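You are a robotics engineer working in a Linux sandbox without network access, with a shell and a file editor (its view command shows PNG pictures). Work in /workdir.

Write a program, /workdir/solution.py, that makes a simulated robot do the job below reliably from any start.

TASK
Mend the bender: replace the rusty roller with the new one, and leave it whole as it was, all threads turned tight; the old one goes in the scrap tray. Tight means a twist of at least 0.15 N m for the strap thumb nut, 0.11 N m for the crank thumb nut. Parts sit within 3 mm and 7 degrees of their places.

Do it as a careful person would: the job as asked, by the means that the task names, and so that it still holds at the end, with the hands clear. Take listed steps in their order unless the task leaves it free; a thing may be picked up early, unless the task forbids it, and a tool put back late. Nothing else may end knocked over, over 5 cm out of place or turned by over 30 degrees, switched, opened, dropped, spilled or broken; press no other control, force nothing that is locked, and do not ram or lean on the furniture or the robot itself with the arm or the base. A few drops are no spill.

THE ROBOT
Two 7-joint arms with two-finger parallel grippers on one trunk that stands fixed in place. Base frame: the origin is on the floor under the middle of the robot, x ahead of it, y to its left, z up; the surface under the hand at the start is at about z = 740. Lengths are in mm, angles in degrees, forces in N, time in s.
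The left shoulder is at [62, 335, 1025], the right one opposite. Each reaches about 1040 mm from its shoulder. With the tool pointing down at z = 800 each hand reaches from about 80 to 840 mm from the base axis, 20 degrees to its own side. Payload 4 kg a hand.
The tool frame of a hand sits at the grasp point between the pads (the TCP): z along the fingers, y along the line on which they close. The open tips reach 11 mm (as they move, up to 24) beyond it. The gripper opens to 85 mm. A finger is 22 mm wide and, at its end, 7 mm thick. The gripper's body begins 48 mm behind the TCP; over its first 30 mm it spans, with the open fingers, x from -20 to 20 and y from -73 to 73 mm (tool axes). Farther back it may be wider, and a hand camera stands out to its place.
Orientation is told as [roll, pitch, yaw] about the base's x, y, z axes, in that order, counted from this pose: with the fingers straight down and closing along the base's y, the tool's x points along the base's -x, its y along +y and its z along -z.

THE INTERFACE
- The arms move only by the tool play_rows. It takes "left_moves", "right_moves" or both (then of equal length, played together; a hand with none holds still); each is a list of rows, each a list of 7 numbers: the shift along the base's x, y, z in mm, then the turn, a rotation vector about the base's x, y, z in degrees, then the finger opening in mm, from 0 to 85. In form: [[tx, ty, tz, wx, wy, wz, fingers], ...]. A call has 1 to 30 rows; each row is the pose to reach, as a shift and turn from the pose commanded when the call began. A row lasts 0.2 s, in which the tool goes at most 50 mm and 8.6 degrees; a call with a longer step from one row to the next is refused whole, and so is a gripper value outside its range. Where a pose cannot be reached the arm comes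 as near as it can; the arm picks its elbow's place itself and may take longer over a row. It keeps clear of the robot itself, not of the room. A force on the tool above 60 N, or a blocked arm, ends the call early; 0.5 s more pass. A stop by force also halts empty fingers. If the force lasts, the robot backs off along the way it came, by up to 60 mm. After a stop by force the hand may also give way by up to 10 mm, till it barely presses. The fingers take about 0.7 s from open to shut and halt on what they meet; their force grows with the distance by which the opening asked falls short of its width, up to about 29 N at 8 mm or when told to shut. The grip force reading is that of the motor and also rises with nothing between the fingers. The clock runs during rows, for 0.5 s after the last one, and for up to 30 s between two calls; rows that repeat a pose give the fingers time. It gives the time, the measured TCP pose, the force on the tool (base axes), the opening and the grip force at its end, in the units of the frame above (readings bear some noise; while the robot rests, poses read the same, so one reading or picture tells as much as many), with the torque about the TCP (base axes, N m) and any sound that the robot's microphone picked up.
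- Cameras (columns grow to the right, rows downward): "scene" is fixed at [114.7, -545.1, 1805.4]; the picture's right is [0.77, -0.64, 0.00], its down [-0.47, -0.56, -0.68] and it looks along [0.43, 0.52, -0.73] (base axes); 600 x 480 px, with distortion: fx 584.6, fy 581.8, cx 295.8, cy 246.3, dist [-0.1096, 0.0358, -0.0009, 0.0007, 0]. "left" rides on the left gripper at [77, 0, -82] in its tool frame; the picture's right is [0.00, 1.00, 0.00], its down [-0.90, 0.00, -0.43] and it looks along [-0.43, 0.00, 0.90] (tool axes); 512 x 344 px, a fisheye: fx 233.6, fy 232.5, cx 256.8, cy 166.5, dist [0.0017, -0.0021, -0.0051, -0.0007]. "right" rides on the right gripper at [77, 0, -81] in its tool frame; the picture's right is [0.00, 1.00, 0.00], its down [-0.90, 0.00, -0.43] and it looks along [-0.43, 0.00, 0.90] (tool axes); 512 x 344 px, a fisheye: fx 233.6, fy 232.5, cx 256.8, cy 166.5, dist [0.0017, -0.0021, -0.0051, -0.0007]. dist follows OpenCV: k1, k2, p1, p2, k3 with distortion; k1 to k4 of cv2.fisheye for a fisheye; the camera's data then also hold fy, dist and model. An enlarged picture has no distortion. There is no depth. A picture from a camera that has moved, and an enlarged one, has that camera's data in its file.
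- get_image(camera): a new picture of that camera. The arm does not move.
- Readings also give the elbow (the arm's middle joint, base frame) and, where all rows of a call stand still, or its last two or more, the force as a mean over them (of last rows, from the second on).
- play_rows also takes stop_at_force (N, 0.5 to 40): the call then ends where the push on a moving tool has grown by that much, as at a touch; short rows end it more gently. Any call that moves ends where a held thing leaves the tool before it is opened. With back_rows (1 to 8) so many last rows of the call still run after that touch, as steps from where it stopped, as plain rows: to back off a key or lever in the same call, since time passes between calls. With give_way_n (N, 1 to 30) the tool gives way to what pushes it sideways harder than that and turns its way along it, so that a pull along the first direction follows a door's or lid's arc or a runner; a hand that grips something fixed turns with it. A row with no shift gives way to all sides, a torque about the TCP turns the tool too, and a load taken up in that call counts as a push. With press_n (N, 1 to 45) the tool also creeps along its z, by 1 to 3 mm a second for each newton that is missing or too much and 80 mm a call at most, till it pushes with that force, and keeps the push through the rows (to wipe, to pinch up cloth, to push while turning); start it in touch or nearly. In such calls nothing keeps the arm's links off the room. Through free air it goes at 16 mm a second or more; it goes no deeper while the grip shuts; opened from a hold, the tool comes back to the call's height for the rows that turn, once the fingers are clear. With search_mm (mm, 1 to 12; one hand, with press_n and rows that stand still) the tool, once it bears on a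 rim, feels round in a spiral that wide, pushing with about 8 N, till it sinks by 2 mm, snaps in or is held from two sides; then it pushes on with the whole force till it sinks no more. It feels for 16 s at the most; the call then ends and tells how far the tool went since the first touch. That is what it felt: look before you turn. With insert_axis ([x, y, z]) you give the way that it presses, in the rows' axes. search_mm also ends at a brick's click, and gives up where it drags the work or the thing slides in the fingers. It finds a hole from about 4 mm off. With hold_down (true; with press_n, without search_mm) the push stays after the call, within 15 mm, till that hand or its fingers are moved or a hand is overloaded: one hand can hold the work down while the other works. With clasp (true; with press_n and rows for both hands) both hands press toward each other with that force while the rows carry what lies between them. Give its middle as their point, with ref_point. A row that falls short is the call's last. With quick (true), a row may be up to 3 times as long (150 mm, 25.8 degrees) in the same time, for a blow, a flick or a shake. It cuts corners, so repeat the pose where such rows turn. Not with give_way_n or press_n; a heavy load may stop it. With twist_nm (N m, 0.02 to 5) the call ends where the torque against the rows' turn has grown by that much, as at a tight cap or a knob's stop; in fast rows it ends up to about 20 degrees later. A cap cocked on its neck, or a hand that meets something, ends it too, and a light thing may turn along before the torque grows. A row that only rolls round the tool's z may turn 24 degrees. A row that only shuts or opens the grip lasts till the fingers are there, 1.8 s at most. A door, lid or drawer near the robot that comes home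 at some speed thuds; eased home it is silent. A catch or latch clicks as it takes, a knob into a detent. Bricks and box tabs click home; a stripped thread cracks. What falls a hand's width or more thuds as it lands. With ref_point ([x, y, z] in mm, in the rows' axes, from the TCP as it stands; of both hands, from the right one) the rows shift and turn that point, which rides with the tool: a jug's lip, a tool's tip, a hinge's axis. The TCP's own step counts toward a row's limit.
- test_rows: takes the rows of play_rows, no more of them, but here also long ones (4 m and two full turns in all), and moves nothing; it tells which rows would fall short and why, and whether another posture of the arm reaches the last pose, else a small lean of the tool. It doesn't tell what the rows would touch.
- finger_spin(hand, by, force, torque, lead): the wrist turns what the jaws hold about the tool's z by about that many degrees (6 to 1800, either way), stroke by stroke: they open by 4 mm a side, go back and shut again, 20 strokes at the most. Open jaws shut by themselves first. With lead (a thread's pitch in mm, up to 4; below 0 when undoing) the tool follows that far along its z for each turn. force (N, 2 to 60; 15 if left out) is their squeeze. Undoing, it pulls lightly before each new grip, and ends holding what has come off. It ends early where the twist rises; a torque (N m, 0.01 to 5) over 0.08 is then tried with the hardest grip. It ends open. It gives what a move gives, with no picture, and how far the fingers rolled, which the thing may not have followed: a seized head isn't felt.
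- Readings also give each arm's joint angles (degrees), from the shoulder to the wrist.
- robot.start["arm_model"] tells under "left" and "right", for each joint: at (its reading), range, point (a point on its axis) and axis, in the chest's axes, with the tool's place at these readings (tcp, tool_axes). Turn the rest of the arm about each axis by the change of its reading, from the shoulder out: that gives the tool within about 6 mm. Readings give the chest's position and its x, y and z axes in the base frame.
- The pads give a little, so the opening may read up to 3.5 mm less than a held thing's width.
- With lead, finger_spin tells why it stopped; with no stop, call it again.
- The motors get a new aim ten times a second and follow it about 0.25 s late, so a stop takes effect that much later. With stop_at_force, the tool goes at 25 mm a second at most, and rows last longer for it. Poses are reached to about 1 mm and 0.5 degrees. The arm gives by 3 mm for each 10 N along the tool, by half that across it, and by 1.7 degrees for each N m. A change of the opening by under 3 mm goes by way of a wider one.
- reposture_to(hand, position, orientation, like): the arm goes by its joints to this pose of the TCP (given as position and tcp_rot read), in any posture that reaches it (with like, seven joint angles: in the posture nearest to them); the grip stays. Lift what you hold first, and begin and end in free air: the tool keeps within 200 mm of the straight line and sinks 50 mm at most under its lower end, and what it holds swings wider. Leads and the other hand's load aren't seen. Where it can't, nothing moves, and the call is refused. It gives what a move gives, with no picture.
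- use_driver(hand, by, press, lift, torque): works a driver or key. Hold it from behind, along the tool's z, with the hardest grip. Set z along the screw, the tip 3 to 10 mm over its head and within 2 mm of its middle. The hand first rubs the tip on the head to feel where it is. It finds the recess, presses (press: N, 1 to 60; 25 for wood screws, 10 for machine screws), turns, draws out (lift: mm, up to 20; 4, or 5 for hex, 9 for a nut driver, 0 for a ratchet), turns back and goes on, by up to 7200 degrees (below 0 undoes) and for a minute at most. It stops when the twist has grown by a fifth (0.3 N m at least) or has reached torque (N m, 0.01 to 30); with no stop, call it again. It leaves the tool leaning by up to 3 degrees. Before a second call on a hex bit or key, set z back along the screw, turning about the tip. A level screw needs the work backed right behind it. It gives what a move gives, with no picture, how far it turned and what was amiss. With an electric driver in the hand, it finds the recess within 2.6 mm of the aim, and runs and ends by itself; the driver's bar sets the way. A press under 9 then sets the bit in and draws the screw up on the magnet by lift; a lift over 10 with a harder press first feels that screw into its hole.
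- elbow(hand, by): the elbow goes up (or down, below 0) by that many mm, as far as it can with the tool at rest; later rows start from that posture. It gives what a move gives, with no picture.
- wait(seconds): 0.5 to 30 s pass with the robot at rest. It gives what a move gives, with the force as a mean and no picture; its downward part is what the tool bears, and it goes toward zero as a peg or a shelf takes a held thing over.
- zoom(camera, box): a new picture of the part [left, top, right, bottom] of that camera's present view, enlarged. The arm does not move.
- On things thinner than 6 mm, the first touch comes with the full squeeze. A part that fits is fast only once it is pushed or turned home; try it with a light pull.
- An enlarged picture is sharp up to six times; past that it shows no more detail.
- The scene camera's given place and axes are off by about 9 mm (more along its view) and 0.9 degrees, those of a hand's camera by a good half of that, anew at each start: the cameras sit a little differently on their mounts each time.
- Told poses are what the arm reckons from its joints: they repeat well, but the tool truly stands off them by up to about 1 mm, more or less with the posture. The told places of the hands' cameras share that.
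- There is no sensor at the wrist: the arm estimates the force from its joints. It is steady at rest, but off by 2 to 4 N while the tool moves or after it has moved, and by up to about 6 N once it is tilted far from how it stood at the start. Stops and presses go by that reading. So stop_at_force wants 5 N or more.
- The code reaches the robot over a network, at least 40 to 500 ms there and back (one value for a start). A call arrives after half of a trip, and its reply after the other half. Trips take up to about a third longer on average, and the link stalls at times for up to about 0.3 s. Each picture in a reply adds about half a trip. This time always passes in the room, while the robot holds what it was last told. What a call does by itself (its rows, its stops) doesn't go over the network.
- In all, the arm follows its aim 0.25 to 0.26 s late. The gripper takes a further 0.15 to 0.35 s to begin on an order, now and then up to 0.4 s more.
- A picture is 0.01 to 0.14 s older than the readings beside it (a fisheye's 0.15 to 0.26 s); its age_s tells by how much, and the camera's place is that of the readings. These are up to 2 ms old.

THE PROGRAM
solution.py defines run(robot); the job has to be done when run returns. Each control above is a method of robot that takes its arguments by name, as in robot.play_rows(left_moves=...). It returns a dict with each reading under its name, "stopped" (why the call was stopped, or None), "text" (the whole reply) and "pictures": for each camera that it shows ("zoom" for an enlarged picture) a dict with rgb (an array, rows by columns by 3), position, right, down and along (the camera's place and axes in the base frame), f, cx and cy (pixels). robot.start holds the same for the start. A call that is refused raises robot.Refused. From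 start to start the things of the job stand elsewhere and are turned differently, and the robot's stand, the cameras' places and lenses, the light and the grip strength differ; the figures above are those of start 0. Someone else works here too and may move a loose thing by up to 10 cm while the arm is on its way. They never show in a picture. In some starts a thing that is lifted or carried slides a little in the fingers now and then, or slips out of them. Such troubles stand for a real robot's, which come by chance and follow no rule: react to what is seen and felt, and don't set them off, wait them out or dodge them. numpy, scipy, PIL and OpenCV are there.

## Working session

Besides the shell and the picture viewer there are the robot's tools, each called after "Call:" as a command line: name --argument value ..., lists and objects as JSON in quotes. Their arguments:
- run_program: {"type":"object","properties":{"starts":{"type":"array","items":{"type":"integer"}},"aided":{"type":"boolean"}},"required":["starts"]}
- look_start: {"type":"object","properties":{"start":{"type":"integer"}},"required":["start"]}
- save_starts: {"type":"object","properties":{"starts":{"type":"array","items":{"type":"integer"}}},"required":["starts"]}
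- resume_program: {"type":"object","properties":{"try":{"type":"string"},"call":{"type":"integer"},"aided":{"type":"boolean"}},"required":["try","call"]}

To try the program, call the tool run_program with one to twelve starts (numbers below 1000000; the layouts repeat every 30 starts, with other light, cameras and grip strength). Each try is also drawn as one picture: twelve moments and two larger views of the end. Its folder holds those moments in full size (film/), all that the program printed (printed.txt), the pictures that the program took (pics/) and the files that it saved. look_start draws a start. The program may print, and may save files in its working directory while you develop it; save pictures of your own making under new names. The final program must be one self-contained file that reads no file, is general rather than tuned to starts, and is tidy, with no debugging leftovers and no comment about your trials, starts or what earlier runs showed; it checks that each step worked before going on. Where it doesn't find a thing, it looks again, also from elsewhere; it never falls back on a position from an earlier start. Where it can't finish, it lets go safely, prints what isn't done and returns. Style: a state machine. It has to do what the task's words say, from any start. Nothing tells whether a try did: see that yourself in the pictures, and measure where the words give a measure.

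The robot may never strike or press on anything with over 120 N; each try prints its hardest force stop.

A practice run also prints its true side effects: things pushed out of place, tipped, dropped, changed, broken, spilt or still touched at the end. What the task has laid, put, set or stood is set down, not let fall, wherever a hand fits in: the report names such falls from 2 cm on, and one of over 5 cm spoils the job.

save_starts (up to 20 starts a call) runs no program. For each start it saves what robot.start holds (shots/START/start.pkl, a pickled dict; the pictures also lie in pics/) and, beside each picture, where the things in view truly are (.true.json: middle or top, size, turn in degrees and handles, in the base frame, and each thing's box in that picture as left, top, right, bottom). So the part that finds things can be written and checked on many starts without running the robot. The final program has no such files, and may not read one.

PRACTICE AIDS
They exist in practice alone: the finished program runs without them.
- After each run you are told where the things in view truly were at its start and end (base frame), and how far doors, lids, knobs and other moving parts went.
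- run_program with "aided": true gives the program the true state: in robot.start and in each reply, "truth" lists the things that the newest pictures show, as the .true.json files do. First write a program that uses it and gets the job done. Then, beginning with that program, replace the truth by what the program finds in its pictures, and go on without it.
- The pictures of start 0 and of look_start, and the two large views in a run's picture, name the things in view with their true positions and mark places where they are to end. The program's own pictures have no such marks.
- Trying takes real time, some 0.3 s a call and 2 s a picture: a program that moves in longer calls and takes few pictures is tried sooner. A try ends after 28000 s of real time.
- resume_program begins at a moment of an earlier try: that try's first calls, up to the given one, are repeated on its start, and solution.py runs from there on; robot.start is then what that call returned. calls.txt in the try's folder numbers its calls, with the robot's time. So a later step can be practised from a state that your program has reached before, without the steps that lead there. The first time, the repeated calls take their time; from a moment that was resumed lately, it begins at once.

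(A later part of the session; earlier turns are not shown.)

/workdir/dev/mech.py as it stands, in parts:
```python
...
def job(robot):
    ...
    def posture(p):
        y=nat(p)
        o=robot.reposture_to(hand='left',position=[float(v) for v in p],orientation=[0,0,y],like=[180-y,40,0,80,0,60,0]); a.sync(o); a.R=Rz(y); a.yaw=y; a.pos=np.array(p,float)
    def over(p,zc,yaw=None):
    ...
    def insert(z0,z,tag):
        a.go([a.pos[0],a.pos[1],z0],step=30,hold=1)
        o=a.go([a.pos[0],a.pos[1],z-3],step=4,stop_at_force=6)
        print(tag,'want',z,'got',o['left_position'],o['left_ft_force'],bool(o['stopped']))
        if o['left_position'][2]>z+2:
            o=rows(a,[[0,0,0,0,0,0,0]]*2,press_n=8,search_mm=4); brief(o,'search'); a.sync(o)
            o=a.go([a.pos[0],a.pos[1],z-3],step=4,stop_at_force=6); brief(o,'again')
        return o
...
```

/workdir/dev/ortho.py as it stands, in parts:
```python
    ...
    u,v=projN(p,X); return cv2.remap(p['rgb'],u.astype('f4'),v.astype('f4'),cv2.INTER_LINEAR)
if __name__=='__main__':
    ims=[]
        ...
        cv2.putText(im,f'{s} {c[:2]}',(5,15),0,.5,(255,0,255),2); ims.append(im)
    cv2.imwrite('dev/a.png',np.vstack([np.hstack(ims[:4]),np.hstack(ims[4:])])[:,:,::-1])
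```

```bash
cd /workdir; ls runs/012_start1; cat > dev/lg.py <<'E'
import pickle,sys,cv2,numpy as np
def sheet(items,out,H=380,W=1900):
    ims=[]
    for tag,im in items:
        im=np.ascontiguousarray(im[:,:,::-1]) if im.ndim==3 else cv2.cvtColor(im,cv2.COLOR_GRAY2BGR)
        im=cv2.resize(im,(int(im.shape[1]*H/im.shape[0]),H),interpolation=cv2.INTER_AREA if H<im.shape[0] else cv2.INTER_CUBIC)
        cv2.putText(im,tag,(4,14),0,.45,(0,0,0),3);cv2.putText(im,tag,(4,14),0,.45,(0,255,255),1); ims.append(im)
    rows=[[]];w=0
    for im in ims:
        if w+im.shape[1]>W and rows[-1]: rows.append([]);w=0
        rows[-1].append(im);w+=im.shape[1]
    rows=[np.hstack(r) for r in rows];W=max(r.shape[1] for r in rows)
    cv2.imwrite(out,np.vstack([np.pad(r,((0,0),(0,W-r.shape[1]),(0,0))) for r in rows]))
if __name__=='__main__':
    L=pickle.load(open(sys.argv[1]+'/log.pkl','rb')); H=int(sys.argv[2]); pats=sys.argv[3:]
    sheet([(f"{i} {e['tag']}",e['pic']['rgb']) for i,e in enumerate(L) if any((p.isdigit() and int(p)==i) or (not p.isdigit() and e['tag'].startswith(p)) for p in pats)],'dev/a.png',H)
E
python3 - <<'E'
import pickle
L=pickle.load(open('/workdir/runs/012_start1/log.pkl','rb'))
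print([(i,e['tag']) for i,e in enumerate(L) if 20<i<45])
E
python3 dev/lg.py runs/012_start1 310 hand; cp dev/a.png dev/b.png;  python3 dev/lg.py runs/012_start4 310 overview cal top bare tray end
```

```text
calls.txt
film
film.png
log.pkl
pics
printed.txt
solution.py
[(21, 'wide rusty roller'), (22, 'top rusty roller'), (23, 'hand picked'), (24, 'tray'), (25, 'hand carried'), (26, 'tray done'), (27, 'bare'), (28, 'bare wide'), (29, 'wide new roller'), (30, 'top new roller'), (31, 'hand picked'), (32, 'hand before'), (33, 'hand seated'), (34, 'wide top strap'), (35, 'top top strap'), (36, 'hand picked'), (37, 'hand before'), (38, 'hand seated'), (39, 'wide strap thumb nut'), (40, 'top strap thumb nut'), (41, 'hand picked'), (42, 'hand before'), (43, 'hand touch'), (44, 'wide strap thumb nut')]
```

View /workdir/dev/b.png

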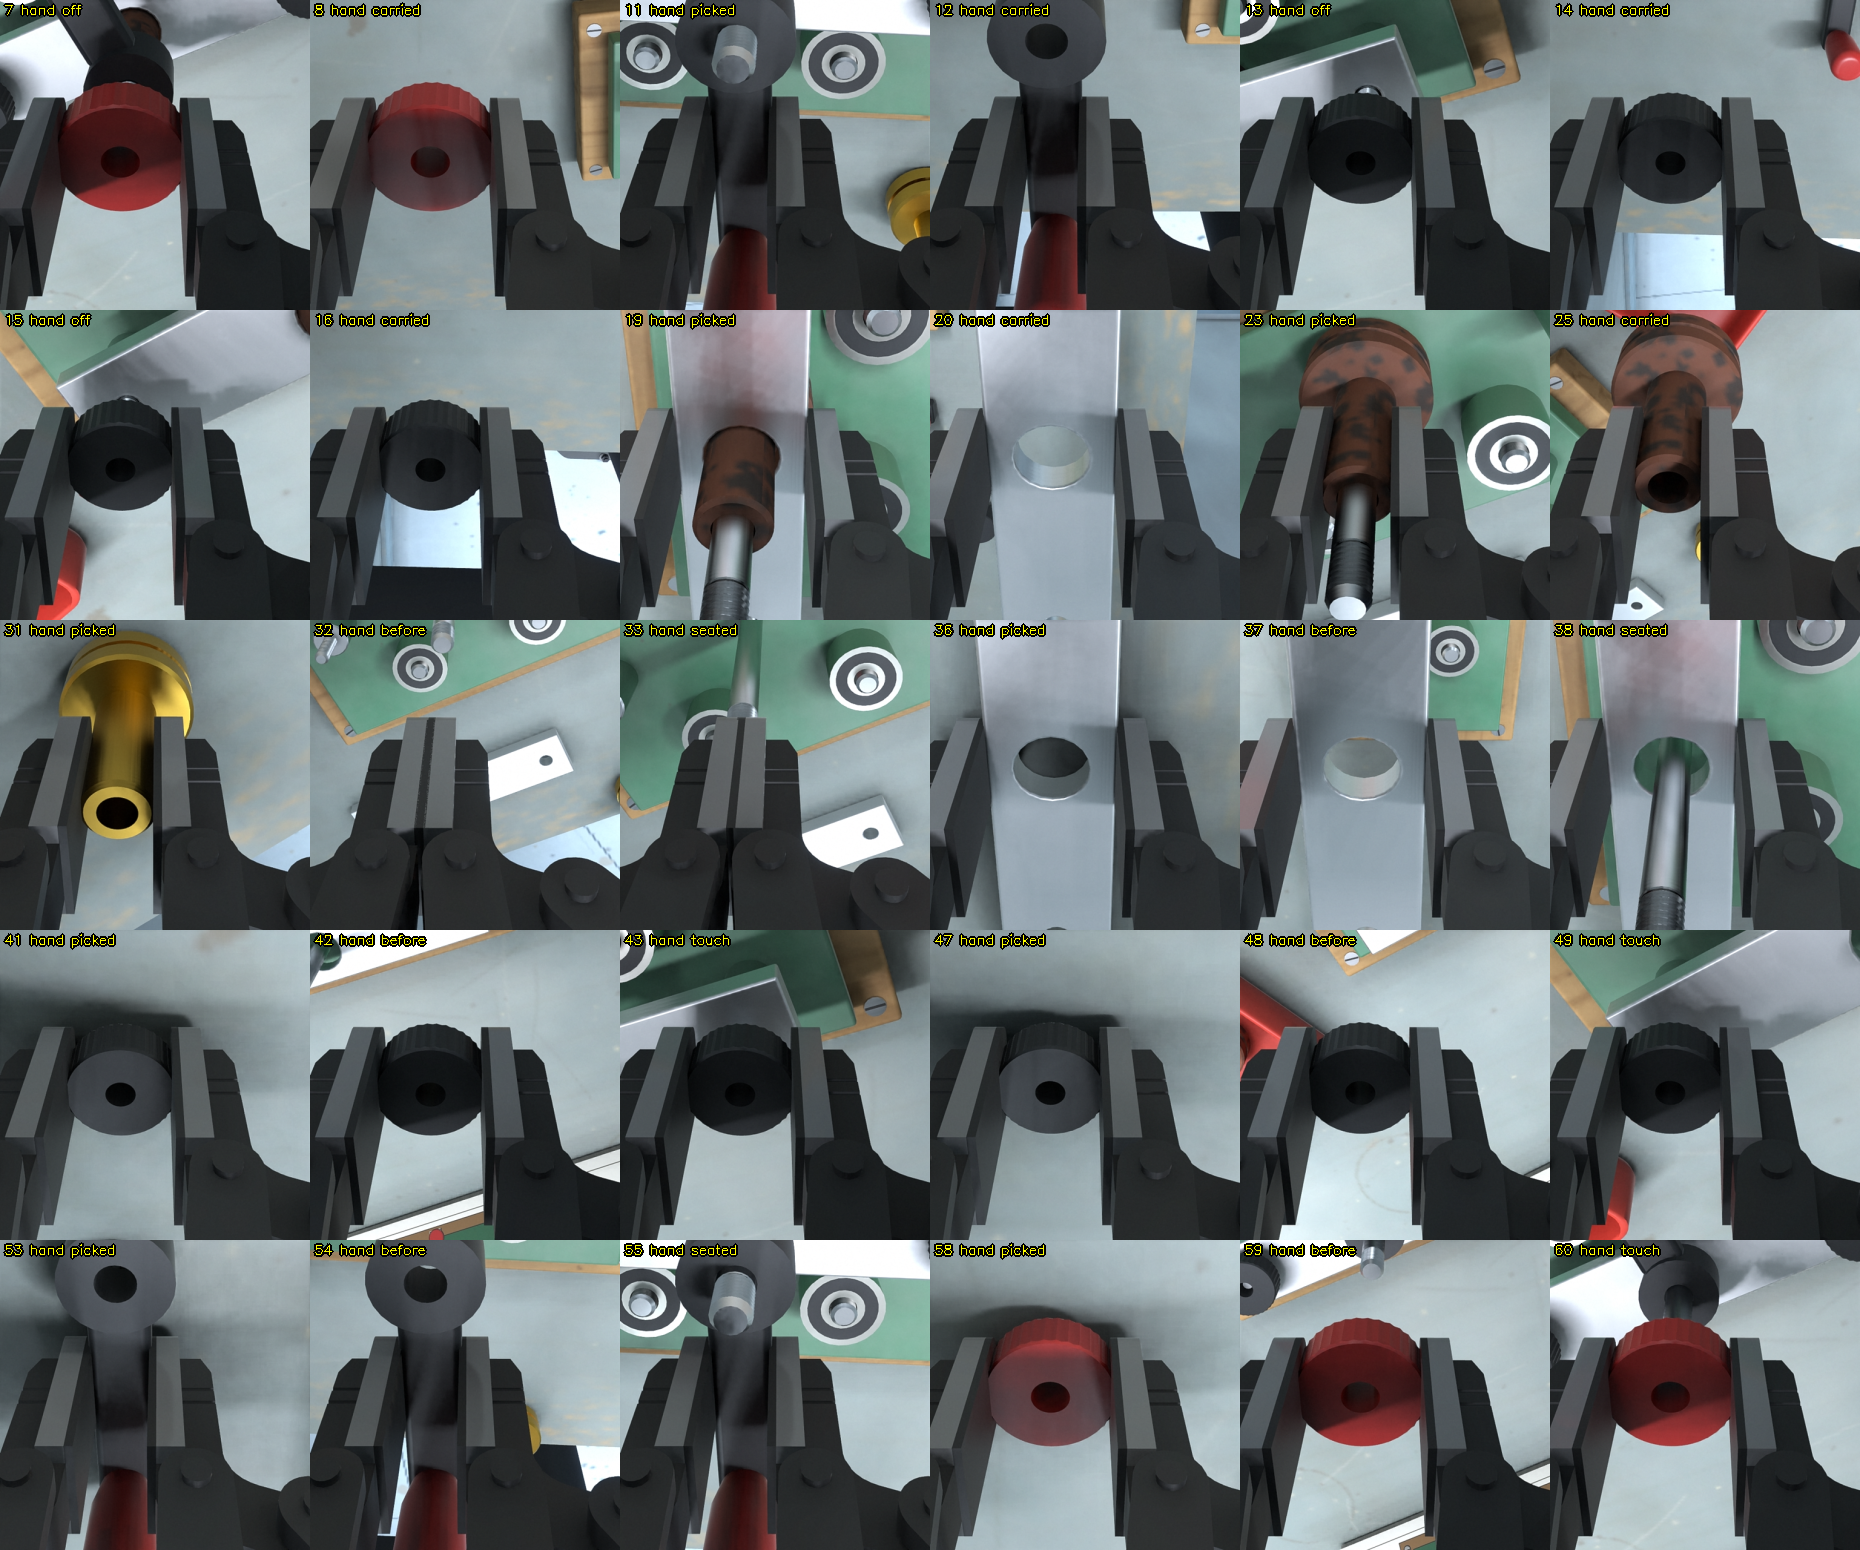

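View /workdir/dev/a.png

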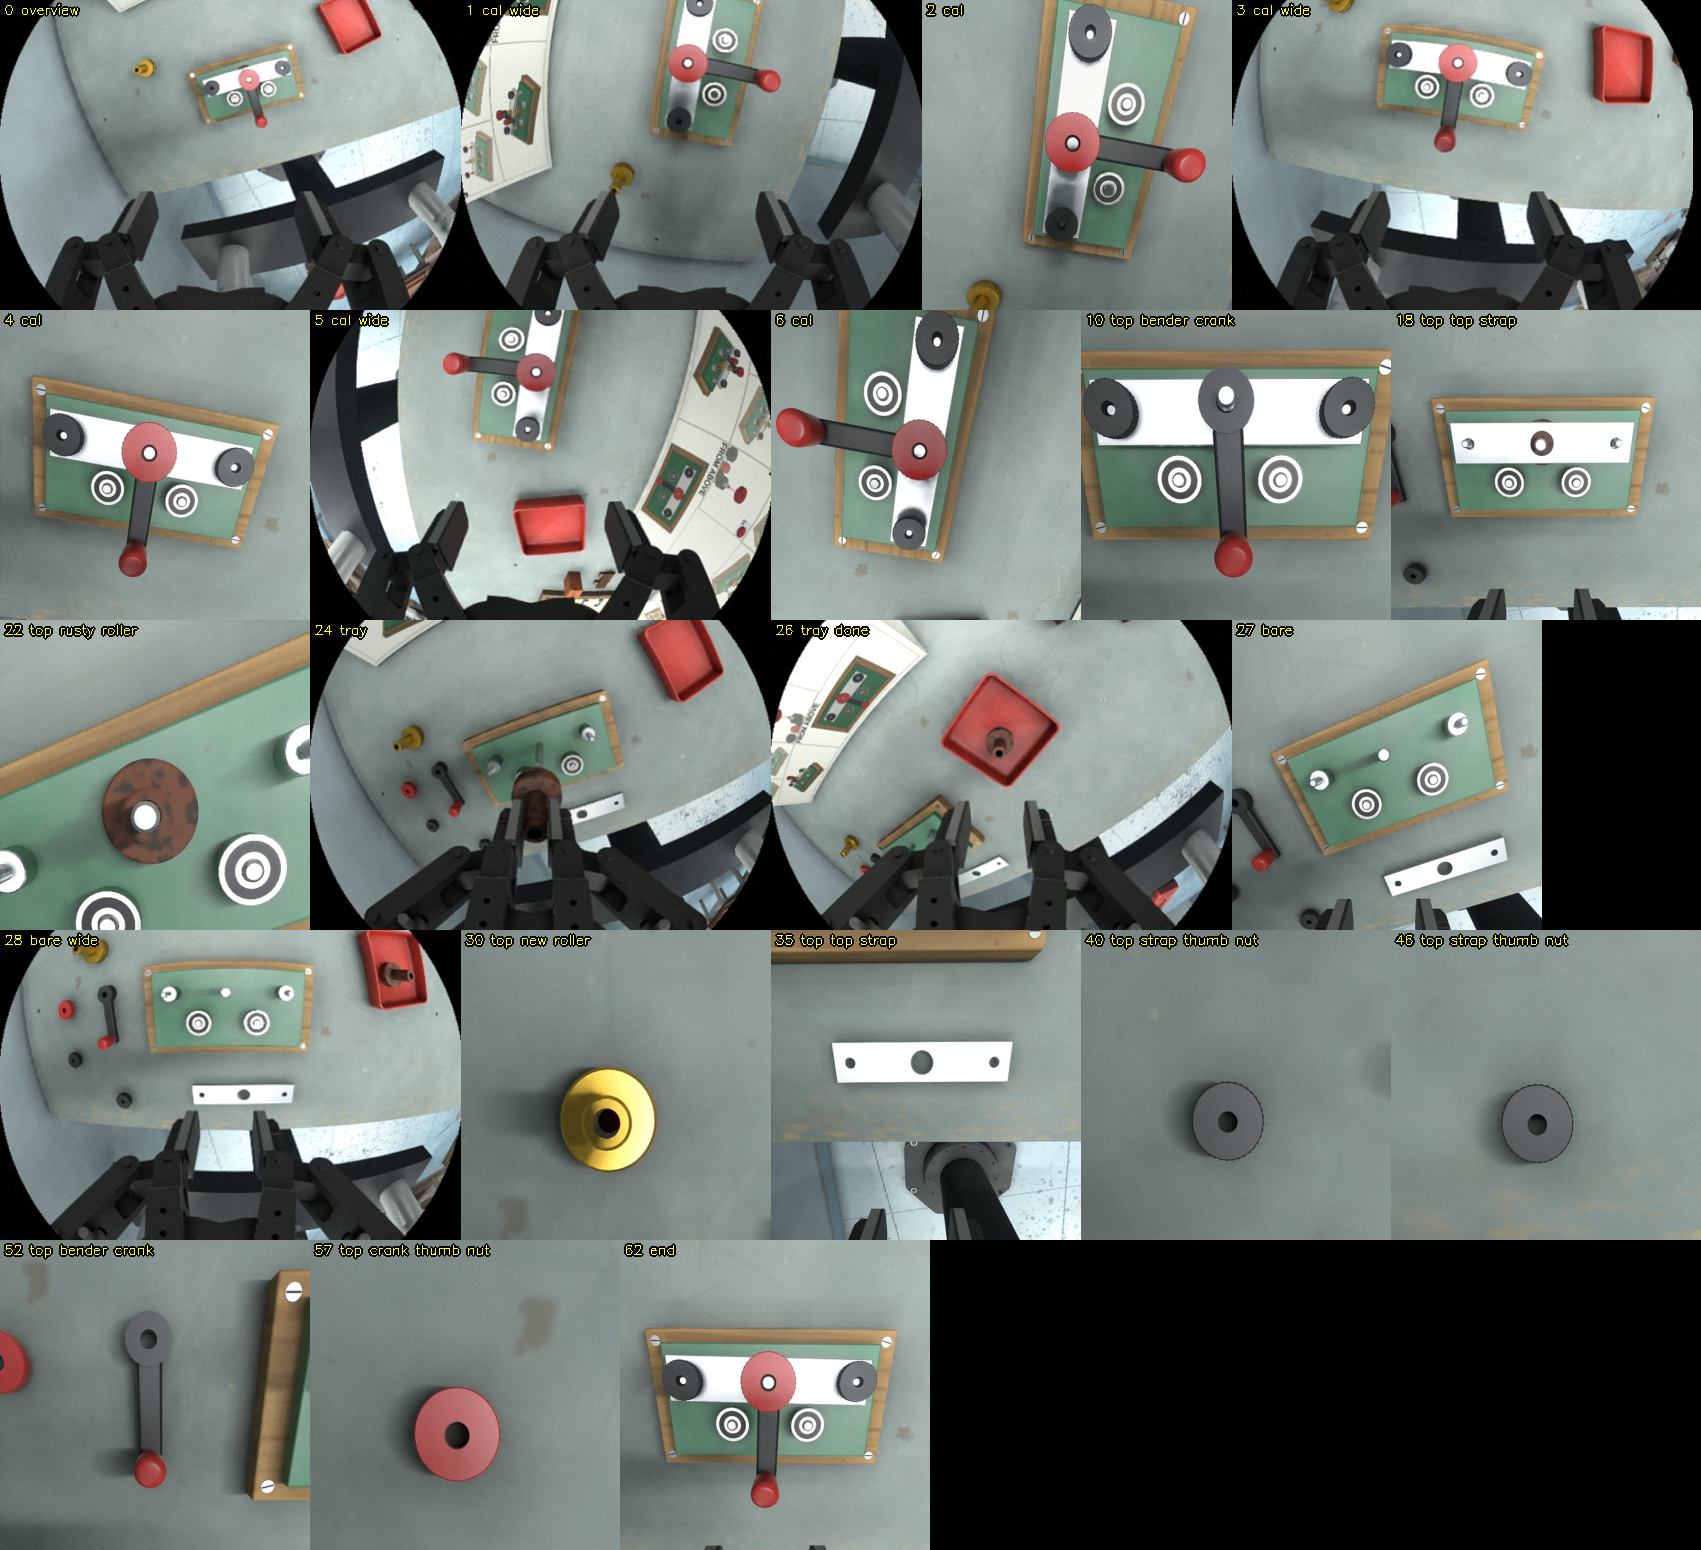

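```bash
cd /workdir; mkdir -p src; cat > src/a_geom.py <<'E'
# ---------------------------------------------------------------- geometry

def turn(axis, degrees):
    """4x4 rotation about a named axis."""
    T = np.eye(4)
    T[:3, :3] = Rotation.from_euler(axis, degrees, degrees=True).as_matrix()
    return T


def shift(x=0.0, y=0.0, z=0.0):
    T = np.eye(4)
    T[:3, 3] = x, y, z
    return T


def small_motion(q):
    """4x4 from a shift (mm) and a rotation vector (degrees)."""
    T = shift(*q[:3])
    T[:3, :3] = Rotation.from_rotvec(q[3:6], degrees=True).as_matrix()
    return T


def apply(T, points):
    return np.asarray(points, float) @ T[:3, :3].T + T[:3, 3]


def rotvec(T):
    return Rotation.from_matrix(T[:3, :3]).as_rotvec(degrees=True)


def yaw_of(T):
    return math.degrees(math.atan2(T[1, 0] - T[0, 1], T[0, 0] + T[1, 1]))


def tilt_of(T):
    return math.degrees(math.acos(np.clip(T[2, 2], -1, 1)))


def wrap(degrees, period=360.0):
    return (degrees + period / 2) % period - period / 2


def grid(*axes):
    return np.stack(np.meshgrid(*axes, indexing="ij"), -1).reshape(-1, len(axes))


def span(half, step):
    n = round(half / step)
    return np.arange(-n, n + 1) * step


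def line(a, b, spacing):
    """Points along a segment, and their tangents."""
    a, b = np.array(a, float), np.array(b, float)
    length = np.linalg.norm(b - a)
    n = max(2, round(length / spacing))
    return a + (np.arange(n)[:, None] + 0.5) / n * (b - a), np.tile((b - a) / length, (n, 1))


def circle(r, centre, spacing):
    """Points along a level circle, and their tangents."""
    a = np.linspace(0, 2 * np.pi, max(12, round(2 * np.pi * r / spacing)), endpoint=False)
    return (np.c_[r * np.cos(a), r * np.sin(a), 0 * a] + centre, np.c_[-np.sin(a), np.cos(a), 0 * a])


def slab(start, way, low, high):
    """Range of t for which start + t * way lies between low and high."""
    way = np.where(np.abs(way) < 1e-9, 1e-9, way)
    a, b = (low - start) / way, (high - start) / way
    return np.minimum(a, b), np.maximum(a, b)


class Ring:
    """A circular edge on a level face: a bore's mouth or a marking."""

    def __init__(self, r, z, x=0.0, y=0.0):
        self.r, self.centre = r, (x, y, z)

    def edges(self, eye, spacing):
        return [circle(self.r, self.centre, spacing)]

    def hides(self, points, eye):
        return np.zeros(len(points), bool)

    def fill(self, spacing):
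        return np.empty((0, 3))


class Cylinder:
    """An upright cylinder; rims names the heights at which it shows a circular edge."""

    def __init__(self, r, low, high, x=0.0, y=0.0, rims=None):
        self.r, self.low, self.high, self.xy = r, low, high, np.array([x, y])
        self.rims = (low, high) if rims is None else rims

    def edges(self, eye, spacing):
        found = [circle(self.r, (*self.xy, z), spacing) for z in self.rims]
        to_eye = eye[:2] - self.xy
        far = np.linalg.norm(to_eye)
        if far > 1.5 * self.r:
            for side in (-1, 1):
                a = math.atan2(to_eye[1], to_eye[0]) + side * math.acos(self.r / far)
                xy = self.xy + self.r * np.array([math.cos(a), math.sin(a)])
                found.append(line((*xy, self.low), (*xy, self.high), spacing))
        return found

    def hides(self, points, eye):
        way, p = eye - points, points[:, :2] - self.xy
        t0, t1 = slab(points[:, 2], way[:, 2], self.low + SKIN, self.high - SKIN)
        a = (way[:, :2] ** 2).sum(1) + 1e-9
        b = (p * way[:, :2]).sum(1)
        root = np.sqrt(np.maximum(b * b - a * ((p * p).sum(1) - (self.r - SKIN) ** 2), 0))
        return np.maximum(np.maximum(t0, (-b - root) / a), 0) < np.minimum(t1, (root - b) / a)

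    def fill(self, spacing):
        heights = np.linspace(self.low, self.high, 2 + int((self.high - self.low) / spacing))
        return np.vstack([circle(self.r, (*self.xy, z), spacing)[0] for z in heights])


class Box:
    def __init__(self, low, high):
        self.low, self.high = np.array(low, float), np.array(high, float)

    def edges(self, eye, spacing):
        corners = grid(*zip(self.low, self.high))
        return [line(a, b, spacing) for a, b in itertools.combinations(corners, 2) if (a != b).sum() == 1]

    def hides(self, points, eye):
        t0, t1 = slab(points, eye - points, self.low + SKIN, self.high - SKIN)
        return np.maximum(t0.max(1), 0) < t1.min(1)

    def fill(self, spacing):
        return grid(*(np.linspace(a, b, 2 + int((b - a) / spacing)) for a, b in zip(self.low, self.high)))


def outline(solids, T, eye, spacing, others=()):
    """The edges of solids at pose T that the eye sees: points and tangents in the solids' frame.

    others lists (solids, pose) of things that may hide them.
    """
    local_eye = apply(np.linalg.inv(T), eye)
    pieces = [e for s in solids for e in s.edges(local_eye, spacing)]
    points, tangents = np.vstack([p for p, _ in pieces]), np.vstack([t for _, t in pieces])
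    seen = np.ones(len(points), bool)
    for group, pose in [(solids, T), *others]:
        back = np.linalg.inv(pose)
        there, eye_there = apply(back @ T, points), apply(back, eye)
        for solid in group:
            seen &= ~solid.hides(there, eye_there)
    return points[seen], tangents[seen]


E
cat > src/b_view.py <<'E'
# ---------------------------------------------------------------- pictures

class View:
    """A picture with its camera model; fix corrects the camera's told place."""

    def __init__(self, picture, fix=np.eye(4)):
        self.rgb = np.ascontiguousarray(picture["rgb"][:, :, :3])
        self.told = shift(*picture["position"])
        self.told[:3, :3] = Rotation.from_matrix(
            np.c_[picture["right"], picture["down"], picture["along"]]).as_matrix()
        self.pose = self.told @ fix
        self.focal = np.array([picture["f"], picture.get("fy", picture["f"])])
        self.centre = np.array([picture["cx"], picture["cy"]])
        self.fisheye = picture.get("model") == "fisheye"
        self.dist = picture.get("dist")

    @property
    def eye(self):
        return self.pose[:3, 3]

    def project(self, points):
        p = (np.asarray(points, float) - self.eye) @ self.pose[:3, :3]
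        if not self.fisheye:
            return self.centre + self.focal * p[..., :2] / np.maximum(p[..., 2:], 1e-3)
        r = np.maximum(np.hypot(p[..., 0], p[..., 1]), 1e-9)
        angle = np.minimum(np.arctan2(r, p[..., 2]), 1.4)
        angle = angle * (1 + sum(k * angle ** (2 * i + 2) for i, k in enumerate(self.dist)))
        return self.centre + self.focal * p[..., :2] * (angle / r)[..., None]

    def shows(self, pixels):
        inside = ((pixels > 2) & (pixels < np.array(self.rgb.shape[1::-1]) - 3)).all(-1)
        if self.fisheye:
            inside &= np.linalg.norm((pixels - self.centre) / self.focal, axis=-1) < 1.05
        return inside

    def scale(self, point):
        """Pixels to the mm at a point."""
        across = np.cross(point - self.eye, self.pose[:3, 1])
        return np.linalg.norm(self.project(point + across / np.linalg.norm(across)) - self.project(point))

    @functools.cached_property
    def tone(self):
        """Log colour, in which an edge is as strong in the shade as in the light."""
        return cv2.GaussianBlur(np.log(self.rgb.astype(np.float32) + 16), (0, 0), 1.0)

    def edge_field(self, reach):
        """Edge direction (as a doubled angle) times strength, spread over reach pixels."""
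        gx, gy = (cv2.Sobel(self.tone, cv2.CV_32F, *d, scale=1 / 8) for d in ((1, 0), (0, 1)))
        field = np.dstack([(gx * gx - gy * gy).sum(2), 2 * (gx * gy).sum(2)])
        field = cv2.GaussianBlur(field, (0, 0), max(reach / 2, 0.6)) * max(reach / 2, 1)
        return field / (np.linalg.norm(field, axis=2, keepdims=True) + EDGE ** 2)

    def normals(self, points, tangents):
        pixels = self.project(points)
        along = self.project(points + 0.2 * tangents) - pixels
        along /= np.linalg.norm(along, axis=-1, keepdims=True) + 1e-9
        return pixels, np.stack([-along[..., 1], along[..., 0]], -1)

    def nearest_edges(self, pixels, normals, reach):
        """For each pixel, the offset to the best edge along its normal, and that edge's weight."""
        steps = span(max(reach, 2.0) + 1, 0.5)
        at = (pixels[:, None] + steps[:, None] * normals[:, None]).astype(np.float32)
        profile = cv2.remap(self.tone, at, None, cv2.INTER_LINEAR, borderMode=cv2.BORDER_REPLICATE)
        slope = np.linalg.norm(profile[:, 2:] - profile[:, :-2], axis=2)
        left, mid, right, steps = slope[:, :-2], slope[:, 1:-1], slope[:, 2:], steps[2:-2]
        merit = np.where((mid >= left) & (mid > right), mid / (mid + 3 * EDGE), 0)
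        merit = merit * np.exp(-0.5 * (steps / (0.6 * max(reach, 2.0))) ** 2)
        best = np.arange(len(pixels)), merit.argmax(1)
        left, mid, right = left[best], mid[best], right[best]
        offset = steps[best[1]] + 0.25 * (right - left) / np.maximum(2 * mid - left - right, 1e-6)
        weight = mid ** 2 / (mid ** 2 + EDGE ** 2) * (merit[best] > 0) * self.shows(pixels)
        return np.where(merit[best] > 0, offset, 0), weight


def sample(image, pixels):
    at = np.rint(pixels).astype(int)
    return image[np.clip(at[..., 1], 0, image.shape[0] - 1), np.clip(at[..., 0], 0, image.shape[1] - 1)]


def rate_poses(view, solids, T, motions, reach, others=()):
    """How well the outline lies on the picture's edges after each motion (in the solids' frame)."""
    points, tangents = outline(solids, T, view.eye, max(2.0, reach), others)
    field = view.edge_field(reach * view.scale(T[:3, 3]))
    marks = []
    for batch in np.array_split(motions, 1 + len(motions) // 2000):
        R = T[:3, :3] @ Rotation.from_rotvec(batch[:, 3:], degrees=True).as_matrix()
        R = R.transpose(0, 2, 1)
        pixels, n = view.normals(points @ R + apply(T, batch[:, :3])[:, None], tangents @ R)
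        f = sample(field, pixels)
        match = f[..., 0] * (n[..., 0] ** 2 - n[..., 1] ** 2) + f[..., 1] * 2 * n[..., 0] * n[..., 1]
        marks.append((match * view.shows(pixels)).mean(1))
    return np.concatenate(marks)


def fit_edges(place, sigma, reaches, spacing=1.0):
    """Fits parameters so that outlines lie on the pictures' edges.

    place(q) sets the views' cameras and lists (view, solids, pose, others); sigma tells how far each
    parameter may be from 0 (0: held). Gives the parameters and the share of the outline that is met.
    """
    sigma = np.array(sigma, float)
    free, q = np.flatnonzero(sigma), np.zeros(len(sigma))
    for reach in reaches:
        models, normals, targets, weights, scales = [], [], [], [], []
        for view, solids, T, others in place(q):
            points, tangents = outline(solids, T, view.eye, spacing, others)
            pixels, n = view.normals(apply(T, points), tangents @ T[:3, :3].T)
            keep = view.shows(pixels)
            if keep.sum() < 8:
                return q, 0.0
            scale = view.scale(T[:3, 3])
            offset, weight = view.nearest_edges(pixels[keep], n[keep], reach * scale)
            models.append(points[keep])
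            normals.append(n[keep])
            targets.append((pixels[keep] * n[keep]).sum(1) + offset)
            weights.append(weight)
            scales.append(np.full(len(weight), scale))
        normals, targets, weights, scales = map(np.concatenate, (normals, targets, weights, scales))

        def misfit(q):
            pixels = np.vstack([v.project(apply(T, p)) for (v, _, T, _), p in zip(place(q), models)])
            return ((pixels * normals).sum(1) - targets) / scales

        error = misfit(q)
        J = np.stack([(misfit(q + 0.01 * e) - error) / 0.01 for e in np.eye(len(q))[free]], 1)
        step = np.zeros(len(free))
        for _ in range(6):
            w = weights * spacing / (1 + ((error + J @ step) / (0.35 * reach)) ** 2)
            step = -np.linalg.solve((J.T * w) @ J + np.diag(sigma[free] ** -2.0),
                                    (J.T * w) @ error + q[free] / sigma[free] ** 2)
        q[free] += step
    near = np.abs(misfit(q)) < np.maximum(0.45, 1 / scales)
    return q, float(np.mean(near * weights))


def fit_pose(views, solids, T, sigma, reaches, others=(), frame=np.eye(4)):
    """Refines a pose by a small motion along the axes of frame; gives it with the share that is met."""
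    frame = shift(*T[:3, 3]) @ frame
    local = np.linalg.inv(frame) @ T

    def place(q):
        return [(view, solids, frame @ small_motion(q) @ local, others) for view in views]

    q, met = fit_edges(place, sigma, reaches)
    return frame @ small_motion(q) @ local, met


E
cat > dev/vt.py <<'E'
import math,itertools,functools,pickle,sys,glob
import numpy as np,cv2
from scipy.spatial.transform import Rotation
SKIN=0.25; EDGE=0.02
exec(open('/workdir/src/a_geom.py').read()); exec(open('/workdir/src/b_view.py').read())
sys.path.insert(0,'/workdir/dev')
from lg import sheet
def draw(view,items,k=2):
    im=cv2.resize(view.rgb,None,fx=k,fy=k,interpolation=cv2.INTER_CUBIC)
    for solids,T,others in items:
        p,t=outline(solids,T,view.eye,1.0,others)
        for u in view.project(apply(T,p)): cv2.circle(im,tuple(int(round(v)) for v in np.clip((u+.5)*k-.5,-9,9999)),1,(0,255,0),-1)
    return im
def toolpose(o):
    T=shift(*o['left_position']); T[:3,:3]=Rotation.from_euler('xyz',o['left_tcp_rot'],degrees=True).as_matrix(); return T
E
cat > dev/t1.py <<'E'
from vt import *
RED=[Cylinder(8,0,5,rims=(0,)),Cylinder(14.8,5,15),Ring(4.2,15)]
BLK=[Cylinder(7,0,5,rims=(0,)),Cylinder(12.3,5,15),Ring(3.3,15)]
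def up(solids,x,y,z):
    import copy; out=[]
    for s in solids:
        s=copy.deepcopy(s)
        if isinstance(s,Ring): s.centre=tuple(np.add(s.centre,(x,y,z)))
        elif isinstance(s,Cylinder): s.xy=s.xy+(x,y); s.low+=z; s.high+=z; s.rims=[r+z for r in s.rims]
        else: s.low=s.low+(x,y,z); s.high=s.high+(x,y,z)
        out.append(s)
    return out
GUIDE=[Cylinder(13,32,48),Ring(10.5,48),Ring(6.5,48)]
B=up(RED,0,0,98)+up(BLK,0,58,62)+up(BLK,0,-58,62)+up(GUIDE,-32.5,30,0)+up(GUIDE,-32.5,-30,0)+[Box((-15,-71,54),(15,71,62))]
if __name__=='__main__':
  out=[]
  for s in (1,4,5,9):
    L=pickle.load(open(f'../runs/012_start{s}/log.pkl','rb'))
    c=[t for t in L[2]['truth'] if t['name']=='rusty roller'][0]['centre']
    V=[View(e['pic']) for e in L if e['tag']=='cal']
    T0=shift(c[0],c[1],740)
    # coarse camera shift
    M=np.c_[grid(span(12,1.),span(12,1.),[0]),np.zeros((625,3))]
    sh=[]
    for v in V:
        r=rate_poses(v,B,T0,M,2.0); sh.append(M[r.argmax(),:3]); 
    A=np.vstack([np.c_[-v.told[:3,:3],np.eye(3)[:,:2]] for v in V]); x=np.linalg.lstsq(A,np.concatenate(sh),rcond=None)[0]
    F0=shift(*x[:3]); T0=T0@shift(x[3],x[4])
    def place(q):
        for v in V: v.pose=v.told@F0@small_motion(q)
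        return [(v,B,T0@shift(q[6],q[7])@turn('z',q[8]),()) for v in V]
    q,met=fit_edges(place,[8,8,8,1,1,1,10,10,5],[4,3,2,1.5,1,.7,.7])
    T=place(q)[0][2]; fix=F0@small_motion(q)
    print(s,c,T[:2,3].round(2),round(yaw_of(T),2),fix[:3,3].round(2),rotvec(fix).round(2),round(met,2))
    for v in V:
        T1,m=fit_pose([v],B,T,[5,5,5,0,0,2],[1,.7,.7]); print('    ',(T1[:3,3]-T[:3,3]).round(2),round(yaw_of(T1),2),round(m,2))
    pickle.dump((fix,T),open(f'cal{s}.pkl','wb'))
    if s==4: out+=[('',draw(v,[(B,T,())])) for v in V[1:]]
  sheet(out,'a.png',940)
E
cd dev; time python3 t1.py
```

```text
1 [546.0, 110.0, 798.0] [544.85 109.97] -0.11 [ 7.95 -1.66 -3.44] [0.3  0.07 0.06] 0.8
     [ 0.02 -0.   -0.02] -0.05 0.81
     [-0.02 -0.03  0.23] -0.14 0.8
     [-0.01 -0.01 -0.16] -0.17 0.84
4 [546.0, 160.0, 798.0] [546.06 160.87] 0.24 [ 4.   -1.53 -4.29] [ 0.36 -0.22 -0.02] 0.79
     [-0.04  0.   -0.19] 0.3 0.8
     [0.04 0.01 0.23] 0.21 0.78
     [-0.01 -0.03 -0.07] 0.2 0.81
5 [496.0, 110.0, 798.0] [494.92 109.41] -0.12 [-2.47  0.95  4.79] [ 0.05  0.34 -0.19] 0.79
     [ 0.02 -0.02 -0.04] -0.06 0.84
     [-0.06  0.01  0.09] -0.11 0.78
     [ 0.02  0.   -0.1 ] -0.16 0.8
9 [446.0, 160.0, 798.0] [445.68 161.21] 0.09 [-4.57 -0.03 -0.6 ] [-0.1  -0.33 -0.03] 0.8
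     [ 0.03 -0.04 -0.19] 0.17 0.8
     [-0.11  0.02  0.15] 0.03 0.76
     [0.06 0.04 0.08] 0.06 0.8
real	0m2.922s
user	0m2.194s
sys	0m0.513s
```

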